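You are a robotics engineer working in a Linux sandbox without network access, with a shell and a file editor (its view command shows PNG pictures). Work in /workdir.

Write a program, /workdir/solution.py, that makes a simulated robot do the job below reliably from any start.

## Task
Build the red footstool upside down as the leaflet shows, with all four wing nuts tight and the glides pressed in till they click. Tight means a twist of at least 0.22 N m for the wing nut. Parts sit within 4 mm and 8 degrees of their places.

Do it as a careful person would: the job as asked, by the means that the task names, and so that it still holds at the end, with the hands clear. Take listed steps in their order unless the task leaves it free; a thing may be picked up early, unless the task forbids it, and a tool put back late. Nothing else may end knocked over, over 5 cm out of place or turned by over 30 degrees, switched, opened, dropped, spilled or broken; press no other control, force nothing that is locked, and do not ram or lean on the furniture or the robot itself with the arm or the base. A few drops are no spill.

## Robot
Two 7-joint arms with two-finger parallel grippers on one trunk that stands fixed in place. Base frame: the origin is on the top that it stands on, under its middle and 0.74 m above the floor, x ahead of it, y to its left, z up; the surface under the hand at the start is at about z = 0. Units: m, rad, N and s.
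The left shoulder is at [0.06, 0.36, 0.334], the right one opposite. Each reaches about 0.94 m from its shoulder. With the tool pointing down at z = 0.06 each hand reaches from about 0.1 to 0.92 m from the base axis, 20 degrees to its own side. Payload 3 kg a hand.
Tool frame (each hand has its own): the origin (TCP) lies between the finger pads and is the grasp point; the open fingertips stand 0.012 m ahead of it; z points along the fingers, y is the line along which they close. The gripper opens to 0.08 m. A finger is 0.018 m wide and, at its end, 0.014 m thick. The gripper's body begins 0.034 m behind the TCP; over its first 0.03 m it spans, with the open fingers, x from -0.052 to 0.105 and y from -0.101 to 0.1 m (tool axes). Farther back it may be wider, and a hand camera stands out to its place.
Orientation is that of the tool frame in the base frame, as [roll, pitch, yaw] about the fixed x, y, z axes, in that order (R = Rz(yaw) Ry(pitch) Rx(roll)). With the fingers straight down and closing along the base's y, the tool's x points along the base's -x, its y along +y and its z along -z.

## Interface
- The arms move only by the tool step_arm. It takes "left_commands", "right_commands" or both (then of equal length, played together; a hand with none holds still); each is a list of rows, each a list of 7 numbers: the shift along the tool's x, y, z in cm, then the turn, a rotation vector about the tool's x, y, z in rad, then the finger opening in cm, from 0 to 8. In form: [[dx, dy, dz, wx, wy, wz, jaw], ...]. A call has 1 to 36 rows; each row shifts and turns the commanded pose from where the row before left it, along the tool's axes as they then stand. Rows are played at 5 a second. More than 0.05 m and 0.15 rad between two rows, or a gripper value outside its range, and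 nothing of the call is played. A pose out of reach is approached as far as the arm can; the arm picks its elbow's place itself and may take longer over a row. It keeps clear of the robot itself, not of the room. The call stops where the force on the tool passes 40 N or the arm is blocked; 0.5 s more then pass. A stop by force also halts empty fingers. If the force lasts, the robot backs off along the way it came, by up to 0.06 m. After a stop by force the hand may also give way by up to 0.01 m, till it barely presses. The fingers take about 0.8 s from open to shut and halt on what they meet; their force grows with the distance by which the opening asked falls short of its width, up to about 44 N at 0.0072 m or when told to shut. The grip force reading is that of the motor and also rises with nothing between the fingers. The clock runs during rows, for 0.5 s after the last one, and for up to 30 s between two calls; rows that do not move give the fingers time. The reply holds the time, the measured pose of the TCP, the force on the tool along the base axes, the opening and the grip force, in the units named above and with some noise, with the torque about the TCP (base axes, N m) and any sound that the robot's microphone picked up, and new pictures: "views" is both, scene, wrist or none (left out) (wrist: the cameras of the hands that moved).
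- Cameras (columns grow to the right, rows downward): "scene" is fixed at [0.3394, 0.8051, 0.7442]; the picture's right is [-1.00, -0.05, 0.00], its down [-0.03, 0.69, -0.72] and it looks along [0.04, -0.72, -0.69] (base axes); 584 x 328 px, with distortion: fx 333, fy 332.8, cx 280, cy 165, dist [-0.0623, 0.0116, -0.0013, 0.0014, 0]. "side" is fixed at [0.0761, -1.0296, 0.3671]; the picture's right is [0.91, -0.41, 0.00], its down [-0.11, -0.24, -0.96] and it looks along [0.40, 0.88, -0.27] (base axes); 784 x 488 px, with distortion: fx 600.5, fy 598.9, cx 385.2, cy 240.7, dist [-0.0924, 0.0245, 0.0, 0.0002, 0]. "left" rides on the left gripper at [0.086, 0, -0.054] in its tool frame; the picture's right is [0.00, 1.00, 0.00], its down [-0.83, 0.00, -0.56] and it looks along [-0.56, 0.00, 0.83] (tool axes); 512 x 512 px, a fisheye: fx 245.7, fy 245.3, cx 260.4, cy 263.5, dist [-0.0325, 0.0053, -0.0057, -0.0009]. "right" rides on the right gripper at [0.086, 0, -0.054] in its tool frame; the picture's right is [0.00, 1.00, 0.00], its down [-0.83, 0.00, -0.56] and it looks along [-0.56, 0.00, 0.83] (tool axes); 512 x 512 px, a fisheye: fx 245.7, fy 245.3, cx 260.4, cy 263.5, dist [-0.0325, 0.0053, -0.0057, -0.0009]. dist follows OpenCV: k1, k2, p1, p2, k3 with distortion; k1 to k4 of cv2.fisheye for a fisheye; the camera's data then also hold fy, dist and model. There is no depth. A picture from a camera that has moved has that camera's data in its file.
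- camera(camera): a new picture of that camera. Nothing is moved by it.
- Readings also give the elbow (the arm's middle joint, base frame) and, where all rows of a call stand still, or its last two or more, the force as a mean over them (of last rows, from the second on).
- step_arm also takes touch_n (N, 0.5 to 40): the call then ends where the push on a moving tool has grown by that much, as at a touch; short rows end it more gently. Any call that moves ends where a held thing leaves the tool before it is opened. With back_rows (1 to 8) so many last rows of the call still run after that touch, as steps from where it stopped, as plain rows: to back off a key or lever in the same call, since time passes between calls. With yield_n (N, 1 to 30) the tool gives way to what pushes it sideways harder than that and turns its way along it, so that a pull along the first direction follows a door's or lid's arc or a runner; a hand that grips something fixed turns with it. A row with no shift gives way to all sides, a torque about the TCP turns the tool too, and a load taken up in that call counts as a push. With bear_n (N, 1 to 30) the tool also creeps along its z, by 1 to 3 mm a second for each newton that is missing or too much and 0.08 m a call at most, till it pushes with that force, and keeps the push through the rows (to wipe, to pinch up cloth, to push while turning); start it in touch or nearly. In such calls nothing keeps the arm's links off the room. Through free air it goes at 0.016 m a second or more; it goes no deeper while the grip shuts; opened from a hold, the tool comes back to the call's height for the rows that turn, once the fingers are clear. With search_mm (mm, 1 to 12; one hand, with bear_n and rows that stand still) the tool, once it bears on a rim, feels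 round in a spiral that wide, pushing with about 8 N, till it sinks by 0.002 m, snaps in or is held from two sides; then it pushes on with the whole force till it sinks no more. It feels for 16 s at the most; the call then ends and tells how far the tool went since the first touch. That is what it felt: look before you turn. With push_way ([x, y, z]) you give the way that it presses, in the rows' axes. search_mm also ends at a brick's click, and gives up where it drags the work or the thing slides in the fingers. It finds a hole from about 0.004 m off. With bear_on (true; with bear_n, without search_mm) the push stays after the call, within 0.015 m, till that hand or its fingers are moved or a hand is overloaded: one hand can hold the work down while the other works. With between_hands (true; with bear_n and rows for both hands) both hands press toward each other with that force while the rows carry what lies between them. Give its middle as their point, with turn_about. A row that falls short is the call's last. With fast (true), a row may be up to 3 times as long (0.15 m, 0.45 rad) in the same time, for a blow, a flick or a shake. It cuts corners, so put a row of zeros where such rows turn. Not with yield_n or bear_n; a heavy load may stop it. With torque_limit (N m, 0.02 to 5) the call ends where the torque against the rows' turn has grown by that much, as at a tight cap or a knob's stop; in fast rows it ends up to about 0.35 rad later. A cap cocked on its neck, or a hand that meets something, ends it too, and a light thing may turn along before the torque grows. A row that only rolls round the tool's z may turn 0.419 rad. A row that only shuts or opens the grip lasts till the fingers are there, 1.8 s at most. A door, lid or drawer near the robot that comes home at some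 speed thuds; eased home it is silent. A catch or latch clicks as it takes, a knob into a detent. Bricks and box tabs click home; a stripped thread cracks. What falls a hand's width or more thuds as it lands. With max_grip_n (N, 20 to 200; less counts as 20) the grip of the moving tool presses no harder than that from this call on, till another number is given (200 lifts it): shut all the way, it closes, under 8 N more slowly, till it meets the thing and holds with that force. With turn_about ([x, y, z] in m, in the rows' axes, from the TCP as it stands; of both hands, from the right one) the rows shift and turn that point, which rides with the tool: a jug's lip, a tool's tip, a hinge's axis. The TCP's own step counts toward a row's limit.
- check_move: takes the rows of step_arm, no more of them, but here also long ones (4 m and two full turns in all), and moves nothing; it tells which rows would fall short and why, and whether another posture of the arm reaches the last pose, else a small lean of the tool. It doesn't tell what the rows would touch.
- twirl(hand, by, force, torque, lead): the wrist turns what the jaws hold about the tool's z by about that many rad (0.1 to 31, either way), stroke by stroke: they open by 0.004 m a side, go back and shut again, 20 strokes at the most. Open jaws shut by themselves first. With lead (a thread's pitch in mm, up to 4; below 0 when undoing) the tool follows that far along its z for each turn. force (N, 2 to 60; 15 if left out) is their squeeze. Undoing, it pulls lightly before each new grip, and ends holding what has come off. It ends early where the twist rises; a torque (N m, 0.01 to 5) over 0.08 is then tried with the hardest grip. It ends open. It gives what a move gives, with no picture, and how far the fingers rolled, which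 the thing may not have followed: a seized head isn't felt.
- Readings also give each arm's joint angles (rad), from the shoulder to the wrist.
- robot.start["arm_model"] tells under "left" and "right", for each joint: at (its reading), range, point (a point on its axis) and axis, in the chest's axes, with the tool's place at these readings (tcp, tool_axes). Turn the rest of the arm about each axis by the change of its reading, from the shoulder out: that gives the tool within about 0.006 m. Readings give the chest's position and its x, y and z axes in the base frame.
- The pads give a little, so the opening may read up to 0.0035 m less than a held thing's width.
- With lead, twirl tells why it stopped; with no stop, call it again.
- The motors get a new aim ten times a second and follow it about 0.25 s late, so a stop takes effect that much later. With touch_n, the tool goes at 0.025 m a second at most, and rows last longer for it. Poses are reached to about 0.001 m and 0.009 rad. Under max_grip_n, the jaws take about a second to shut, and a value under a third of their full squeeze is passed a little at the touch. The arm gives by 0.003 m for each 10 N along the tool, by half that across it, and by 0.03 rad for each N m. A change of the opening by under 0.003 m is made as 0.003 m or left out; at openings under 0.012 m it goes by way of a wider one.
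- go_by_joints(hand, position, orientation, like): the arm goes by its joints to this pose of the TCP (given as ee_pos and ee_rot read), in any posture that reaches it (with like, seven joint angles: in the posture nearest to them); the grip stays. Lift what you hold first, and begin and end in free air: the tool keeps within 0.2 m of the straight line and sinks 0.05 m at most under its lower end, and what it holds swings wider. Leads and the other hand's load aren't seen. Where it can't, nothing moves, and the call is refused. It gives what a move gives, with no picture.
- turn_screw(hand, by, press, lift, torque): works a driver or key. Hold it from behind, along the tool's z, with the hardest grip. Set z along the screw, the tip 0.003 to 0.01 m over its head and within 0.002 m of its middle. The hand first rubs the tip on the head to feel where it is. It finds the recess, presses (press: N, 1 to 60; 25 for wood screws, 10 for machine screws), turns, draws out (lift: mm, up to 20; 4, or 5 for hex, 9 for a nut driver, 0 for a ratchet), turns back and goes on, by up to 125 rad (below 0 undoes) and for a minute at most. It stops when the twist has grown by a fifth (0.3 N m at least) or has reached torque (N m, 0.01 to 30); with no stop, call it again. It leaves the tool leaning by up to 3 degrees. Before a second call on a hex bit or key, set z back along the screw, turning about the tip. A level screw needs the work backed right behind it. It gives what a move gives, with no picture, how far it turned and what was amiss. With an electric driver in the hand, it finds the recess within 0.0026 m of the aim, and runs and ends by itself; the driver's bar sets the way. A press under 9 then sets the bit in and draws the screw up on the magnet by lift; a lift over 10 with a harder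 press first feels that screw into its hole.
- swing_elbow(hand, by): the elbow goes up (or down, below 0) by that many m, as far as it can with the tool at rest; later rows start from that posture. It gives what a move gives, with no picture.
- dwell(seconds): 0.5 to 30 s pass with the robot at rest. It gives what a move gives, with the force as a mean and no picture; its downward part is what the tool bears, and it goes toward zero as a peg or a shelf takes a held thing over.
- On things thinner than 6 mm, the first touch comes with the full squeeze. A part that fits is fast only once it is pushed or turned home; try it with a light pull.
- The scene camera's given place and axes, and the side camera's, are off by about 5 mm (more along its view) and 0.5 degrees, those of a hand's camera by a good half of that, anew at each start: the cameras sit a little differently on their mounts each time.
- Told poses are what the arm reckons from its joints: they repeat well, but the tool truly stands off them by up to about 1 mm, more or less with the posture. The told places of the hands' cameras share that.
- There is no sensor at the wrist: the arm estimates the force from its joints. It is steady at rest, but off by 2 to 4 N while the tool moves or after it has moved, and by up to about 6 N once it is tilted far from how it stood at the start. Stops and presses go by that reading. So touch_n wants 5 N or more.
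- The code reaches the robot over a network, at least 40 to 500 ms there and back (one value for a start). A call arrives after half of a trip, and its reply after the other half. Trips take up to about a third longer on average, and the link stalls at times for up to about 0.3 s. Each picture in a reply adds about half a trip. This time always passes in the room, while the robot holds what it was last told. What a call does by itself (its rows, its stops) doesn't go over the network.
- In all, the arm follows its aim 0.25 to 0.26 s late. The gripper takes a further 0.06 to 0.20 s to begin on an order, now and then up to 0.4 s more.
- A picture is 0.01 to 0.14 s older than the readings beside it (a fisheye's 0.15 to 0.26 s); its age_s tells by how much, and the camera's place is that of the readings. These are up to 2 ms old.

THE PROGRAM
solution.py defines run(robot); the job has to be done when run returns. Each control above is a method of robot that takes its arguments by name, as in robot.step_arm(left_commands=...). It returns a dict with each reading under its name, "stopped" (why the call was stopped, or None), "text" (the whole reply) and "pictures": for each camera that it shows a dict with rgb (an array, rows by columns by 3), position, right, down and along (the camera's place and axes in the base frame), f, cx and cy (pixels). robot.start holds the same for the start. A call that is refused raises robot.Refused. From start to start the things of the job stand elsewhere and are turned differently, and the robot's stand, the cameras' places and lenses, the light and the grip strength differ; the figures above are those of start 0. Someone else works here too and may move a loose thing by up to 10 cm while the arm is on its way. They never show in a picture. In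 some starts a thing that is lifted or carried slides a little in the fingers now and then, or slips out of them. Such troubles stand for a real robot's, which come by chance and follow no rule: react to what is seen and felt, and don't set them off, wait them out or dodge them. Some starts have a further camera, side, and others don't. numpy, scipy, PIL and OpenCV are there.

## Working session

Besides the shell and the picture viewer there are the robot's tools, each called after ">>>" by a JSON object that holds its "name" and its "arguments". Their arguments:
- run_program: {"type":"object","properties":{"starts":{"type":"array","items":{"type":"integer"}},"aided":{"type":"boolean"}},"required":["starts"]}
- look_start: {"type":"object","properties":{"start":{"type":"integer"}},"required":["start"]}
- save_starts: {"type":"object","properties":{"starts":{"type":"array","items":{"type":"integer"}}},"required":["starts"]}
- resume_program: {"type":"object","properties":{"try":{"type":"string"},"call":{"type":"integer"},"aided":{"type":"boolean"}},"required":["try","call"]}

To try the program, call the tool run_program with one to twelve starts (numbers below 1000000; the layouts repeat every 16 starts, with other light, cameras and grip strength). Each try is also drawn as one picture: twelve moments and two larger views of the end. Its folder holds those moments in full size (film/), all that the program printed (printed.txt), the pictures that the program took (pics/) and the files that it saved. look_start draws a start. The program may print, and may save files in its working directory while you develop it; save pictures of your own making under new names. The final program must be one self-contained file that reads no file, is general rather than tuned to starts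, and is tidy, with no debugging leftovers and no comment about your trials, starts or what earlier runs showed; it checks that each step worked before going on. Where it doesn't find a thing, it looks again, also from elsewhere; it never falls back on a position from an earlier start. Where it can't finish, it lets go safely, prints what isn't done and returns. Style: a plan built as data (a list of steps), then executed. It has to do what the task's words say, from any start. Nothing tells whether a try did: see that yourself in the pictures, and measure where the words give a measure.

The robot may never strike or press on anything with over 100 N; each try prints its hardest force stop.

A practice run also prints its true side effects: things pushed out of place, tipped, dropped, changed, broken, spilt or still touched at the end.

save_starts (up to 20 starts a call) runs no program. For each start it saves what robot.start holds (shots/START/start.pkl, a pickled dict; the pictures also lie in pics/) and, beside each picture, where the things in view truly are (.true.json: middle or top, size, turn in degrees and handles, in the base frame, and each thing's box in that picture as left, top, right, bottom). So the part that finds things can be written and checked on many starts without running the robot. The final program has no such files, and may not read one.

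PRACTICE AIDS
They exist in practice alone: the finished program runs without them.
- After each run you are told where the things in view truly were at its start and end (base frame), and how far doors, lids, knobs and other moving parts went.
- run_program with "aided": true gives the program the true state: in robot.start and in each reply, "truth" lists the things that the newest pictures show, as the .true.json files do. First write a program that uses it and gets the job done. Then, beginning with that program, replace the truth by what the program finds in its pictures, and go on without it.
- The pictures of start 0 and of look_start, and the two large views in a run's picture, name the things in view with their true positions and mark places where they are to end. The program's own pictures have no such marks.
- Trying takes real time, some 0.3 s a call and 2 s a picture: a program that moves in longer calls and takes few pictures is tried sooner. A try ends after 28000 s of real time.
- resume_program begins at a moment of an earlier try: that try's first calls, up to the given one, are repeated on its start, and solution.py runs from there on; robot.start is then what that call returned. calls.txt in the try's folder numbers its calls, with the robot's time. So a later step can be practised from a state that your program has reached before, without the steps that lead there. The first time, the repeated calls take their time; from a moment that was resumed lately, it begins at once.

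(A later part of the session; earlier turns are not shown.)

```bash
cd /workdir; cat src/90_plan.py src/85_nuts.py
```

```text
# ---------------------------------------------------------------- the plan

class Step(NamedTuple):
    """Its action does the work at one of the targets that are left, checks it, and gives that target."""
    words: str
    action: object
    targets: list


PLAN = [
    Step('find the top and the parts', Fitter.lay_out, [TOP]),
    Step('move parts that would get shut in', Fitter.make_room, [TOP]),
    Step('set the legs into the sockets, slots inward', Fitter.set_in, LEG_SEATS),
    Step('slide the long rails into the slots', Fitter.set_in, LONG_RAIL_SEATS),
    Step('slide the notched rails into the slots, notch up', Fitter.set_in, NOTCHED_RAIL_SEATS),
    Step('lay the long cleat over its studs', Fitter.set_in, LONG_CLEAT_SEATS),
    Step('lay the short cleat over its studs', Fitter.set_in, SHORT_CLEAT_SEATS),
    Step('start the wing nuts on the studs', Fitter.set_in, NUT_SEATS),
    Step('tighten the wing nuts', Fitter.tighten, NUT_SEATS),
    Step('set the glides into the legs', Fitter.set_in, GLIDE_SEATS),
    Step('press the glides till they click', Fitter.press, GLIDE_SEATS),
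]
LAST_STEP = Step('take the hands clear', Fitter.stand_back, [PARKED])
PATIENCE = 8  # how much trouble one step may meet


def carry_out(shop, step):
    """Does a step, with a new start after each trouble; tells whether it is done."""
    left = list(step.targets)
    for _ in range(len(left) + PATIENCE):
        try:
            if shop.upset:
                shop.recover()
            done = step.action(shop, left)
            left = [target for target in left if target is not done]
        except Trouble as trouble:
            print(f'{step.words}: {trouble}')
            shop.upset = True
        if not left:
            return True
    return False


def run(robot):
    shop = Fitter(robot)
    undone = list(itertools.dropwhile(lambda step: carry_out(shop, step), PLAN))
    if not carry_out(shop, LAST_STEP):
        undone.append(LAST_STEP)
    print('Not done: ' + '; '.join(step.words for step in undone) if undone else 'The footstool is built.')


# ---------------------------------------------------------------- work with an empty hand: the wing nuts and the glides

TIGHT = 0.37       # N m as the arm reckons it, well above what is asked for
CLUTCH = 27        # N; jaws that shut on the wings with this force stall at about AMPLE
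AMPLE = 0.48       # N m at which a stroke ends
STIFFNESS = 0.008  # N m for each degree that a nut turns once it bears
# Ways to take the wings, above the hub or on it: the tool's height (mm) and pitch, and how far the wings lag behind
# the jaws when these are shut and may lag when they are open (degrees).
BITES = [(25, 0, 0, 54), (18, 0, 27, 54), (19, 10, 25, 51), (19, -10, 25, 51), (20, 20, 23, 45), (21, 30, 21, 39)]


class Chore(NamedTuple):
    """A way to work on a part that has been set in: its cost, the fingers' opening, and the tool's poses."""
    cost: float
    opening: float
    poses: list


def orbit(centre, yaw, pitch):
    """Twelve tool poses that take the shut fingertips clockwise round an upright axis, while the hand sways above them."""
    level, out = hand_down(centre, yaw), []
    for way in apply(turned(Z, 15 * DEG), ring(12)):
        aside = np.sign(way) * (0.009, 0.014, 0) + 0.0098 * way
        out.append(level @ pose(aside, np.cross(Z, aside) / 0.16) @ turned(Y, pitch) @ pose(-0.012 * Z))
    return out


def cranks(foot):
    return [Chore(abs(pitch) / 30, 0, orbit(foot + Z * (0.011 + abs(pitch) * 1e-4), yaw * DEG, pitch * DEG))
            for yaw in range(0, 360, 6) for pitch in (0, 10, 20, -15)]


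def strokes(foot, wings, twist):
    """Turns of the hand that drive the wings on from this twist: the jaws shut on them from ahead, and then sweep on."""
    out = []
    for (height, pitch, lag, most), ahead, half, sweep in itertools.product(BITES, range(6, 79, 3), (0, 180), (0, 12, 24, 36)):
        by_tips = ahead > most
        shut = 0 if by_tips else ahead - lag
        if shut + sweep > 4 and twist + shut * STIFFNESS < AMPLE + 0.2 and not (by_tips and pitch):
            poses = [hand_down(foot + Z * height * MM, wings + (half - ahead - k) * DEG, pitch * DEG) for k in range(0, sweep + 1, 12)]
            short = max(0, AMPLE + 0.05 - twist - (shut + sweep) * STIFFNESS)
            cost = abs(pitch) / 60 + ramp(np.abs(ahead - 30), 15, 30) + 7 * short + by_tips * (2 + ahead / 40)
            out.append(Chore(cost, 0.042, poses))
    return out


def presses(head):
    """Poses in which the lowest edge of the shut fingertips lies on a point."""
    return [Chore(abs(pitch) / 25, 0, [hand_down(head, yaw * DEG, pitch * DEG) @ at(7 * np.sign(pitch), 0, -12)])
            for yaw in range(0, 360, 15) for pitch in (0, 15, -15, 30, -30, 45)]


class Fitter(Builder):
    """Tightens and presses home what has been set in."""

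    def prepare(self, chores, seat):
        """Picks a cheap chore on the part in a seat that a hand has room for, and brings that hand above its first pose."""
        rooms, best, touched = {arm: self.room(arm) for arm in self.arms}, (np.inf,), [self.built[seat]]
        low = [b for b in self.bodies if b.shape is not LEG] + touched
        for chore in sorted(chores, key=lambda c: c.cost):
            if chore.cost + 0.3 > best[0]:
                break
            solids, first, room = hand_solids(chore.opening), chore.poses[0], rooms[self.active]
            if any(room.around_tool(T, solids, touched) < 0.003 for T in chore.poses[::-1]):
                continue
            from_legs = min(room.around_tool(T, solids, low) for T in chore.poses)
            cost = chore.cost + 3 * max(0, 1 - from_legs / 0.012) ** 2 + room.shaft(first, seat.high, solids, touched)
            for arm, room in rooms.items() if cost < best[0] else ():
                strain, q = room.posture(first, seat.high, solids, arm.q)
                total = cost + strain + 0.4 * (arm is not self.active) + sum(np.less(gap(first, T), (0.05, 0.3)).all() for T in self.mishaps)
                if total < best[0] and room.lets(q, [raised(first, seat.high / 2)] + chore.poses, solids):
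                    best = total, arm, chore, q
        if len(best) == 1:
            raise NoRoom(f'no hand has room at the {seat.shape.name}')
        _, arm, chore, q = best
        arm.fingers(chore.opening)
        self.travel(arm, q)
        return arm, chore

    def foot(self, seat):
        """Where a wing nut stands once it is tight."""
        return apply(self.target(seat), Z * (CAUGHT + CLEAT_FOOT + CLEAT_RISE - LOW_STUD) * MM)

    def see_nut(self, seat, views):
        """Fits how far a wing nut is on its stud, and how its wings stand."""
        nut = self.built[seat]
        others, T = [b for b in self.things if b is not nut], self.target(seat)
        T = raised(T, np.clip(nut.T[2, 3], self.foot(seat)[2], T[2, 3]) - T[2, 3])
        seen = max((fit(Body(NUT, T @ turned(Z, a * DEG)), views, others, leeway((0.6, 0.6, 2), (0.5, 0.5, 8)))
                    for a in range(0, 180, 20)), key=lambda b: b.score)
        nut.T, nut.score = seen.T, seen.score

    def close_in(self, arm, seat, poses, foot):
        """Comes down close over poses that were planned for a nut's foot, and gives them for where that is now."""
        views = [self.look(arm)]
        self.see_base(seat, views[0])
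        arm.reach(raised(pose(self.foot(seat) - foot) @ poses[0], arm.aim[2, 3] - poses[0][2, 3]))
        arm.feel(raised(pose(self.foot(seat) - foot) @ poses[0], 0.04))
        views.append(self.look(arm))
        self.see_base(seat, views[1])
        self.see_nut(seat, views)
        return [pose(self.foot(seat) - foot) @ T for T in poses]

    def draw_back(self, arm, seat):
        """Withdraws from a wing nut, and looks at it on the way."""
        arm.reach(raised(arm.aim, 0.055), 0.05)
        views = [self.look(arm)]
        arm.rise()
        views.append(self.look(arm))
        self.see_top(views)
        self.see_nut(seat, views)

    def spin_down(self, seat):
        """Spins a wing nut down its stud with the fingertips, till it stalls twice at one place."""
        foot = self.foot(seat)
        arm, chore = self.prepare(cranks(foot), seat)
        poses = self.close_in(arm, seat, chore.poses, foot)
        ways = unit(np.array([apply(T, 0.012 * Z) for T in poses]) - self.foot(seat))
        k, stalls = np.abs(ways @ self.built[seat].T[:3, 0]).argmin(), 0
        arm.feel(raised(poses[k], 0.03))
        arm.feel(poses[k])
        for _ in range(10):
            stopped = arm.play([poses[(k + j) % 12] for j in range(1, 5 if stalls else 37)], touch_n=10)['stopped']
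            k, stalls = np.argmin([gap(T, arm.aim)[0] for T in poses]) - bool(stopped), stalls + 1 if stopped else 0
            if stopped:
                arm.move(poses[k], 0.03)
            if stalls == 2:
                self.built[seat].T[2, 3] = self.foot(seat)[2]
                return self.draw_back(arm, seat)
        raise Trouble('the wing nut does not come down')

    @staticmethod
    def twist(arm, T, count):
        """The torque about the upright at this pose, as the mean of so many readings."""
        return np.mean([arm.play([T] * 3)[arm.hand + '_ft_torque'][2] for _ in range(count)])

    def stroke(self, seat, before):
        """Turns a wing nut on by its wings, till it is tight or there is no more room; gives the twist that it took."""
        foot = self.foot(seat)
        arm, chore = self.prepare(strokes(foot, yaw_of(self.built[seat].T), before), seat)
        poses = self.close_in(arm, seat, chore.poses, foot)
        wings = yaw_of(self.built[seat].T)
        arm.feel(poses[0])
        idle, force, twists = self.twist(arm, poses[0], 2), arm.force, [0]
        arm.fingers(0, CLUTCH)
        for T in poses[:1] + [between(A, B, s) for A, B in zip(poses, poses[1:]) for s in (1 / 3, 2 / 3, 1)]:
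            twists.append(self.twist(arm, T, 1) - idle)
            if np.mean(twists[-2:]) > AMPLE or norm((arm.force - force)[:2]) > 9:
                break
            if (0.0055 if T[2, 3] > foot[2] + 0.023 else 0.016) < arm.width < 0.022 and twists[-1] > 0.2:  # the jaws stall
                arm.play([T] * 3, max_grip_n=CLUTCH * np.clip(AMPLE / twists[-1], 1, 1.5))
                break
        loaded = self.twist(arm, T, 4)
        arm.fingers(chore.opening)
        twist = loaded - self.twist(arm, T, 4)
        self.draw_back(arm, seat)
        if wrap(wings - yaw_of(self.built[seat].T) - 60 * DEG, np.pi) < -57 * DEG:
            self.mishaps.append(poses[0])
        return twist

    def tighten(self, seats):
        seat, twist = seats[0], 0
        for attempt in range(9):
            if attempt % 3 == 0 and twist < 0.1:
                self.spin_down(seat)
            twist = self.stroke(seat, max(twist, 0.05))
            if twist > TIGHT:
                return seat
        raise Trouble('the wing nut does not get tight')

    def press(self, seats):
        """Presses a glide home with the shut fingertips, unless it has clicked already."""
        seat = seats[0]
        if seat not in self.clicked:
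            head = apply(self.target(seat), Z * GLIDE_TOP * MM)
            arm, chore = self.prepare(presses(head), seat)
            self.see_base(seat, self.look(arm))
            goal, clicks = pose(apply(self.target(seat), Z * GLIDE_TOP * MM) - head) @ chore.poses[0], arm.clicks
            arm.feel(raised(goal, 0.01))
            arm.move(raised(goal, -0.016), 0.006, touch_n=30)
            arm.rise()
            if arm.clicks == clicks:
                raise Trouble('the glide did not click')
        return seat
```

```bash
cd /workdir; cat src/78_rake.py src/70_shop.py src/50_arm.py
```

```text
# ---------------------------------------------------------------- raking a part out of a nook with the end of another

RAKES = {shape: resting(shape, Y, 90) for shape in (LONG_RAIL, LONG_CLEAT, SHORT_CLEAT)}


class Nook:
    """The pushes that bring a part which is shut in towards the open."""

    def __init__(self, planner):
        self.planner, self.part, self.room = planner, planner.bodies[0], planner.rooms[planner.active]
        self.skyline, self.centre = planner.stout_skyline, self.part.middle * (1, 1, 0)
        self.taken = Skyline([b for b in self.room.bodies if b is not self.part], []).full > 0.003
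        self.taken |= ndimage.binary_erosion(Skyline([], planner.arms).full, iterations=6)
        self.taken[:self.skyline.cells(-0.03 * X)[0]] = True
        self.tall, self.cloud = self.skyline.distances(0.04).clip(max=0.12), apply(self.part.T, self.part.shape.cloud)
        self.pushes = sorted(self.useful_pushes(), key=lambda push: push[0])[:60]

    def clash(self, shift, way):
        """On how many cells of the map the part runs into things as it is shifted along a way."""
        points = apply(shift, self.cloud)
        cells = self.skyline.cells(points[(points - self.cloud) @ way >= 0])
        return len(np.unique(np.ravel_multi_index(cells, Skyline.SIZE)[self.taken[cells]]))

    def hardship(self, shift):
        """How hard the part is to take after a shift, and how far from the open: the more and the cheaper the grasps, the less."""
        costs = [self.planner.guess(T, self.skyline) + self.planner.costs for T in twins(Body(self.part.shape, shift @ self.part.T))[:12]]
        room = self.tall[self.skyline.cells(apply(shift, self.cloud))]
        return -np.log(np.exp(-np.array(costs)).sum() + 1e-4) - 25 * (room.mean() + room.max())

    def useful_pushes(self):
        """For each its cost, its way, where across and along that it meets the part, its length, and where it leaves the part."""
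        local, radius = self.cloud - self.centre, self.part.shape.radius
        axis, hardship, clash = np.linalg.svd(local[:, :2], False)[2][0], self.hardship(np.eye(4)), self.clash(np.eye(4), X)
        for way in apply(turned(Z, np.arctan2(axis[1], axis[0])), ring(4 if radius > 0.03 else 24)):
            across = np.cross(Z, way)
            half = np.abs(local @ across).max() - 0.015
            for aside in np.linspace(-half, half, 7) if half > 0.02 else [0]:
                behind = (local[np.abs(local @ across - aside) < 0.005] @ way).min(initial=0)
                point, swing = self.centre + across * aside + way * behind, -aside / (aside ** 2 + behind ** 2 + radius ** 2 / 3)
                for length in (0.025, 0.045, 0.07, 0.1, 0.14):
                    shifts = [pose(point + way * s, Z * swing * s) @ pose(-point) for s in np.arange(length, 0, -0.015)]
                    if max(self.clash(shift, way) for shift in shifts) > clash + 2 or abs(swing * length) > 0.6:
                        break
                    gain = hardship - self.hardship(shifts[0])
                    if gain > 0.6:
                        yield 20 - gain + 25 * length, way, aside, behind, length, shifts[0] @ self.part.T

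    def sites(self, rake):
        """Where a rake that hangs end down has room to come down behind the part and to push it."""
        local = self.cloud - self.centre
        for (cost, way, aside, behind, length, result), quarter in itertools.product(self.pushes, range(0, 360, 90)):
            T, across = laid(rake, RAKES[rake], (0, 0), np.arctan2(way[1], way[0]) / DEG + quarter), np.cross(Z, way)
            depth, width = (apply(T, rake.solids.corners) @ np.column_stack([way, across])).max(0)
            middle = aside + np.sign(aside) * (width - 0.005)
            start = (local[np.abs(local @ across - middle) < width + 0.004] @ way).min() - 0.005
            T, slide = pose(self.centre + across * middle + way * (start - depth)) @ T, way * (length + behind - start)
            if all(self.room.around_tool(pose(slide * share + 0.004 * Z) @ T, rake.solids, [self.part], FAR) > 0.003
                   for share in np.linspace(0, 1, int(length / 0.03) + 2)):
                yield Site(T, 0.07, 0.004, cost + 150 * max(0, 0.014 - width), slide=slide, result=result)


# ---------------------------------------------------------------- the workplace: what is known of it, and looking at it

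STAND = Shape('stand', None, [rod(108, (0, 64), at(-3)), rod(80, (64, 90), at(-3)), box((-105, 73), 56, (88, 112)),
                              box(56, 56, (0, 900), at(-3, 0, 105) @ turned(Y, -0.25))], step=0.008)
HEAD = Shape('head', None, [box((-400, -20), 260, (760, 1250))], step=0.02)
UNSEEN = Shape('unseen', None, [box((-100, 860), 1700, (230, 232)), box((600, 860), 1100, (300, 302))], step=0.02)
NEXT_TABLE = Shape('next table', None, [box((-50, 800), 340, (60, 62)), box((540, 800), 270, (0, 280))], step=0.015)
SURVEY = [((0.60, 0.36, 0.36), 30, 25), ((0.45, 0.10, 0.34), -80, 20), ((0.22, 0.05, 0.36), -80, 34),
          ((0.44, 0.12, 0.34), 80, 10), ((0.35, 0.54, 0.34), 80, 30)]  # the left hand's place, yaw and pitch
LOOKOUTS = [np.array([x, y, 0]) for x in (0.14, 0.36, 0.56) for y in (-0.55, -0.28, 0, 0.28, 0.55)]
PARKED = np.array([1.05, -0.8, 0, 0.9, 0, 1.6, -0.5])
PARTS = [LEG, LONG_RAIL, LONG_CLEAT, SHORT_CLEAT, NOTCHED_RAIL, NUT, GLIDE]
SEEN = 0.5  # the score from which a thing counts as found


class Workplace:
    """The two arms and the things on the table."""

    def __init__(self, robot):
        self.arms, self.rng = [Arm(robot, hand) for hand in HANDS], np.random.default_rng(0)
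        self.active, self.bodies, self.built = self.arms[0], [], {}
        self.fixed = [Body(shape, np.eye(4)) for shape in (STAND, HEAD, UNSEEN)]
        self.ends = -0.72, 0.72
        self.hints = []   # bodies that may be where the missing things are
        self.lost = {}    # where a thing of each shape was last missed
        self.visits = []  # the places that have been searched since

    @property
    def top(self):
        return next(b for b in self.bodies if b.shape is TOP)

    @property
    def things(self):
        return self.bodies + self.fixed[:1]

    def loose(self, *shapes):
        return [b for shape in shapes for b in self.bodies if b.shape is shape and b not in self.built.values()]

    def lacks(self, shape):
        return sum(b.shape is shape for b in self.bodies) < STOCK[shape]

    def lose(self, body):
        self.bodies.remove(body)
        self.hints.append(Body(body.shape, body.T, 1.0))
        self.lost[body.shape], self.visits = body.middle, []

    def other(self, arm):
        return self.arms[1 - self.arms.index(arm)]

    def room(self, arm, bodies=None):
        """What the arm has to keep clear of while the other one is parked."""
        other = copy.copy(self.other(arm))
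        other.q = PARKED
        return Room(arm, other, [b for b in bodies or self.bodies if b is not arm.held] + self.fixed)

    def follow_path(self, arm, q):
        for _ in range(6):
            room = Room(arm, self.other(arm), [b for b in self.bodies if b is not arm.held] + self.fixed)
            path = Passage(room, arm.q, q, arm.gripper, arm.load, self.rng).search() if np.abs(arm.q - q).max() > 0.01 else []
            if path is None:
                break
            if all(arm.swing(station, room) for station in path) or np.less(gap(arm.T, arm.chain.frames(q)[7]), (0.003, 0.03)).all():
                return
        arm.barred.append(q)
        raise Trouble(f'the {arm.hand} arm finds no free path')

    def travel(self, arm, q):
        """Brings the arm to a posture, once the other one is parked."""
        if np.abs(self.other(arm).q - PARKED).max() > 0.3:
            self.follow_path(self.other(arm), PARKED)
        self.active = arm
        self.follow_path(arm, q)

    def look(self, arm):
        reply = arm.play([arm.aim] * 2, views='wrist')
        balls = [np.column_stack([a.chain.balls(a.chain.frames(a.q)), BALL_RADIUS])[:-3 if a is arm else None] for a in self.arms]
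        balls += [BASE_BALLS + (*a.chain.shoulder[:2], 0, 0) for a in self.arms]
        balls.append(np.column_stack([apply(self.other(arm).T, HAND_BALLS[:, :3]), HAND_BALLS[:, 3]]))
        if arm.hand not in reply['pictures']:
            raise Trouble(f'the {arm.hand} camera gave no picture')
        return View(reply['pictures'][arm.hand], arm.lens, arm.T, arm.width, np.concatenate(balls))

    def look_from(self, arm, q):
        self.travel(arm, q)
        return self.look(arm)

    def look_around(self, place, high=0.24):
        """Up to three views of a place from different sides, by the hand that suits it best."""
        choices = []
        for arm in [self.active] if self.active.held else self.arms:
            room, solids, stops = self.room(arm), arm.solids, []
            for yaw, (lean, rise) in itertools.product(ROUND, ((0.4, 0), (0.6, 0.08))):
                T = hand_down((*place[:2], high + rise), yaw * DEG) @ pose((lean * (high + rise + 0.054) - 0.086, 0, 0))
                cost, q = room.posture(T, 0, arm.gripper, arm.q) if room.around_tool(T, solids) > 0.02 else (np.inf, None)
                stops += [(cost + 4 * rise + 0.25 * np.abs(q - arm.q).max(), apply(T, (0.086, 0, 0)), q)] if cost < 3 else []
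            chosen = [min(stops, key=lambda stop: stop[0])] if stops else []
            while chosen and len(chosen) < 3:
                chosen.append(min(stops, key=lambda s: s[0] - 20 * min(0.6 * high, *(norm(s[1] - c[1]) for c in chosen))))
            if chosen:
                spread = min(norm(a[1] - b[1]) for a, b in itertools.combinations(chosen, 2))
                choices.append((sum(c[0] for c in chosen) - 30 * min(spread, 0.6 * high) + (arm is not self.active), arm, chosen))
        if not choices:
            raise Trouble('no hand reaches a place to look from')
        _, arm, chosen = min(choices, key=lambda choice: choice[0])
        order = min(itertools.permutations(q for _, _, q in chosen), key=lambda qs: np.abs(np.diff([arm.q, *qs], axis=0)).max(1).sum())
        return [self.look_from(arm, q) for q in order]

    def search(self, shapes, views, low=(-1, -1, 0), high=(1, 1, 0.22), least=SEEN):
        """Searches the views for the missing things of these shapes, within a box on the table."""
        region = np.maximum(low, (-0.1, self.ends[0], 0)), np.minimum(high, (WALL, self.ends[1], 1))
        self.hints += discover(shapes, views, self.bodies, self.fixed[:1], region, self.rng, least)
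        self.hints = [hint for hint in self.hints if self.lacks(hint.shape)]

    def refit(self, body, views, *leeways):
        """Fits a known body anew, with a later leeway only where that matches clearly better; gives the fitted copy."""
        others = [b for b in self.things if b is not body]
        trials = [fit(Body(body.shape, body.T), views, others, free) for free in leeways]
        return tumbled(max(enumerate(trials), key=lambda trial: trial[1].score - 0.08 * trial[0])[1], views, others)

    def shift_top(self, T):
        for body in self.built.values():
            body.T = T @ inv(self.top.T) @ body.T
        self.top.T = T

    def see_top(self, views):
        """Fits the top anew, and moves what is built on it along; tells whether it was seen."""
        self.shift_top(pose((*self.top.T[:2, 3], 0), Z * yaw_of(self.top.T)))
        stool = [self.top, *self.built.values()]
        others = [b for b in self.things if b not in stool]
        rough = fit(Body(Assembly(stool), self.top.T), views, others, leeway((6, 6, 0.7), (0.2, 0.2, 2)))
        stayed, moved = (fit(Body(TOP, T), views, others + stool[1:], leeway((1, 1, 0.5), (0.2, 0.2, 0.3)), coarse=False)
                         for T in (self.top.T, rough.T))
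        shifted = stayed.score < 0.7 and np.greater(gap(rough.T, self.top.T), (0.003, 0.02)).any()
        seen = moved if shifted or moved.score > stayed.score + 0.08 else stayed
        if max(seen.score, rough.score) > 0.4:
            self.shift_top(seen.T)
        return max(seen.score, rough.score) > 0.4

    def find_top(self, views):
        """Looks for the top anywhere on the table."""
        found = []
        discover([TOP], views, found, self.fixed[:1], ((0, -0.6, 0.05), (0.8, 0.6, 0.085)), self.rng, 0.2)
        if not found:
            raise Trouble('the top is not to be seen')
        return found[0]

    def review(self, place, high=0.24):
        """Looks around a place, checks the things that should be there, and searches it for those that are missing."""
        self.visits.append(place * (1, 1, 0))
        views = self.look_around(place, high)
        if norm(place[:2] - self.top.T[:2, 3]) < 0.25 and not self.see_top(views) and not self.active.held:
            T = self.find_top(views).T
            self.shift_top(T @ turned(Z, np.pi * (T[:3, 0] @ self.top.T[:3, 0] < 0)))
            self.see_top(views)
        for body in [b for b in self.loose(*PARTS, PLATE, BAR) if b is not self.active.held]:
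            others = [b for b in self.things if b is not body]
            if norm(body.middle[:2] - place[:2]) < 0.2 and sum(v.shows(body.middle[None], others)[0] for v in views) > 1:
                seen = self.refit(body, views, ON_TABLE if on_table(body) else ANYHOW)
                body.T = seen.T
                if seen.score < SEEN - 0.1:
                    self.lose(body)
        self.hints = [hint for hint in self.hints if norm(hint.middle[:2] - place[:2]) > 0.06]
        self.search([PLATE, BAR] + PARTS, views, (*(place[:2] - 0.3), 0), (*(place[:2] + 0.3), 0.26))
        return views

    def find(self, shape, effort):
        """Looks for what is lacking of a shape at so many places at the most, the likeliest first."""
        last = self.lost.get(shape, self.top.middle)
        for k in range(effort):
            hint = max((h for h in self.hints if h.shape is shape and h.score > 0.3), key=lambda h: h.score, default=None)
            if not self.lacks(shape):
                return
            if hint and k % 3 < 2:
                self.hints.remove(hint)
                self.review(hint.middle, 0.24 if k == 0 else 0.16)
            else:
                self.review(min(LOOKOUTS, key=lambda place: norm(place - last) + sum(norm(place - v) < 0.1 for v in self.visits)))

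    def survey(self):
        """Finds the things on the table, and how the cameras sit on the hands."""
        views = []
        for arm in self.arms:
            arm.ceiling = 0.36
            arm.rise()
        for arm, side in zip(self.arms, (1, -1)):
            for (x, y, z), yaw, pitch in SURVEY:
                T = hand_down((x, y * side, z), yaw * side * DEG, pitch * DEG)
                views.append(self.look_from(arm, self.room(arm).posture(T, 0, arm.gripper, arm.q)[1]))
            balance(views[-len(SURVEY):])
        self.ends = table_ends(views)
        self.bodies = [self.find_top(views)]
        calibrate(self.bodies, views, self.things, (6, 5, 4, 3, 2.5, 2, 1.5))
        self.search([LEAFLET], views, (0.4, -1, 0), least=0.3)
        self.search([PLATE, LEG, LONG_RAIL, BAR, LONG_CLEAT, SHORT_CLEAT, NOTCHED_RAIL], views)
        calibrate([b for b in self.bodies if on_table(b) and b.shape is not LEAFLET], views, self.things, (2.5, 2, 1.5, 1.3))
        self.search([NUT, GLIDE], views)
        self.fixed[2:] = [Body(NEXT_TABLE, pose((0, y + 0.22 * np.sign(y), 0))) for y in self.ends]
        return views


# ---------------------------------------------------------------- moving an arm

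SPARE, LET_GO = 0.016, 0.008  # how much wider than a part the fingers are when they take it and when they leave it


class Trouble(Exception):
    """Something did not go as planned; the message tells what."""


class NoRoom(Trouble):
    """What was asked for is not possible as things stand; nothing has been moved."""


class Arm:
    """One arm: its readings, what it holds, and its basic moves."""

    def __init__(self, robot, hand):
        self.robot, self.hand, self.chain, self.lens = robot, hand, Chain(robot.start, hand), Lens()
        self.opening, self.held, self.in_hand = 0.08, None, np.eye(4)
        self.barred = []     # postures that it could not get to
        self.trail = []      # postures that it has gone through
        self.clicks = 0      # how many it has heard
        self.note(robot.start)
        self.aim = self.T    # the commanded pose
        self.ceiling = 0.0   # the height from which the tool last came straight down

    def note(self, reply):
        self.q, self.T = np.array(reply[self.hand + '_joint angles']), pose(reply[self.hand + '_ee_pos'])
        self.T[:3, :3] = Rotation.from_euler('xyz', reply[self.hand + '_ee_rot']).as_matrix()
        self.width, self.force = reply[self.hand + '_gripper_width'], np.array(reply[self.hand + '_contact_force'])
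        self.clicks += bool(re.search('heard.*(snap|click)', reply.get('text', '')))
        if self.held:
            self.held.T = self.T @ self.in_hand
        return reply

    @property
    def gripper(self):
        return hand_solids(max(self.width, self.opening))

    @property
    def load(self):
        return self.held and self.held.shape.solids.moved(self.in_hand)

    @property
    def solids(self):
        return self.gripper + self.load if self.held else self.gripper

    @property
    def empty(self):
        return self.width < 0.0015

    def check_hold(self):
        if self.held and self.empty:
            raise Trouble(f'the {self.held.shape.name} slipped out of the fingers')

    def play(self, poses, **options):
        """Takes the tool through these poses, a row or more for each; the last reply tells what stopped it."""
        poses = [between(A, B, share) for A, B in zip([self.aim] + poses, poses)
                 for share in np.linspace(0, 1, int(max(np.divide(gap(A, B), (0.045, 0.14)))) + 2)[1:]]
        for k in range(0, len(poses), 36):
            line = [self.aim] + poses[k:k + 36]
            rows = [[*(step[:3, 3] * 100).tolist(), *rotvec(step).tolist(), self.opening * 100]
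                    for step in inv(np.array(line[:-1])) @ line[1:]]
            wanted = {'views': options.get('views', 'none') if k + 36 >= len(poses) else 'none'}
            reply = self.note(self.robot.step_arm(**{self.hand + '_commands': rows, **options, **wanted}))
            self.aim = line[-1]
            if reply['stopped']:
                self.aim = min((between(A, B, s) for A, B in zip(line, line[1:]) for s in np.linspace(0, 1, 11)),
                               key=lambda T: np.dot(gap(T, self.T), (1, 0.05)))
                break
        if np.greater(gap(self.aim, self.T), (0.003, 0.03)).any():
            self.aim = self.T
        self.check_hold()
        return reply

    def move(self, goal, speed=0.1, **options):
        """Takes the tool straight to the goal, easing in and out unless it feels its way."""
        far, angle = gap(self.aim, goal)
        count = int(np.ceil(max(far / speed * 5, angle / 0.085, 1)))
        shares = np.arange(1, count + 1) / count
        shares = shares if 'touch_n' in options else (shares + shares ** 2 * (3 - 2 * shares)) / 2
        return self.play([between(self.aim, goal, s) for s in shares], **options)

    def reach(self, goal, speed=0.1, **options):
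        """A move through free air, which has to arrive."""
        reply = self.move(goal, speed, **options)
        if not reply['stopped'] and np.greater(gap(self.T, goal), (0.0012, 0.01)).any():
            self.aim = self.T
            reply = self.move(goal, speed, **options)
        if reply['stopped'] or np.greater(gap(self.T, goal), (0.004, 0.03)).any():
            raise Trouble(f"the {self.hand} hand {'met something' if reply['stopped'] else 'fell short'}")

    def feel(self, goal):
        """A move close to things, which has to arrive without a touch."""
        self.reach(goal, 0.025, touch_n=10)

    def rise(self):
        if self.ceiling > self.aim[2, 3] + 0.002:
            self.reach(raised(self.aim, self.ceiling - self.aim[2, 3]), 0.08)

    def fingers(self, opening, force=200):
        if opening != self.opening:
            self.opening = min(float(opening), 0.08)
            self.play([self.aim], max_grip_n=force)

    def let_go(self):
        self.held = None
        self.fingers(self.width + LET_GO + 0.001)

    def swing(self, q, room):
        """Goes by the joints to a posture, or by rows where the robot won't; tells whether the arm is in that posture."""
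        way = np.linspace(self.q, q, int(np.abs(q - self.q).max() / 0.05) + 2)
        *poses, T = self.chain.frames(way[1:])[:, 7]
        self.trail.append(self.q)
        try:
            reply = self.note(self.robot.go_by_joints(hand=self.hand, position=T[:3, 3].tolist(), like=q.tolist(),
                                                      orientation=Rotation.from_matrix(T[:3, :3]).as_euler('xyz').tolist()))
        except self.robot.Refused:
            followed, miss = self.chain.follow(self.q, poses + [T])
            if miss > 0.001 or self.chain.slack(followed).min() < 0.03 or room.around_arm(followed, self.gripper, self.load).min() < -0.002:
                self.barred.append(way[len(way) // 2])
                return False
            reply = self.play(poses + [T])
        arrived = not reply['stopped'] and gap(self.T, T)[0] < 0.01
        self.aim, self.ceiling = T if arrived else self.T, self.T[2, 3]
        self.check_hold()
        if not arrived:
            self.barred.append(q)
            raise Trouble(f'the {self.hand} arm was stopped on its way')
        return self.chain.apart(self.q, q) < 0.03
```

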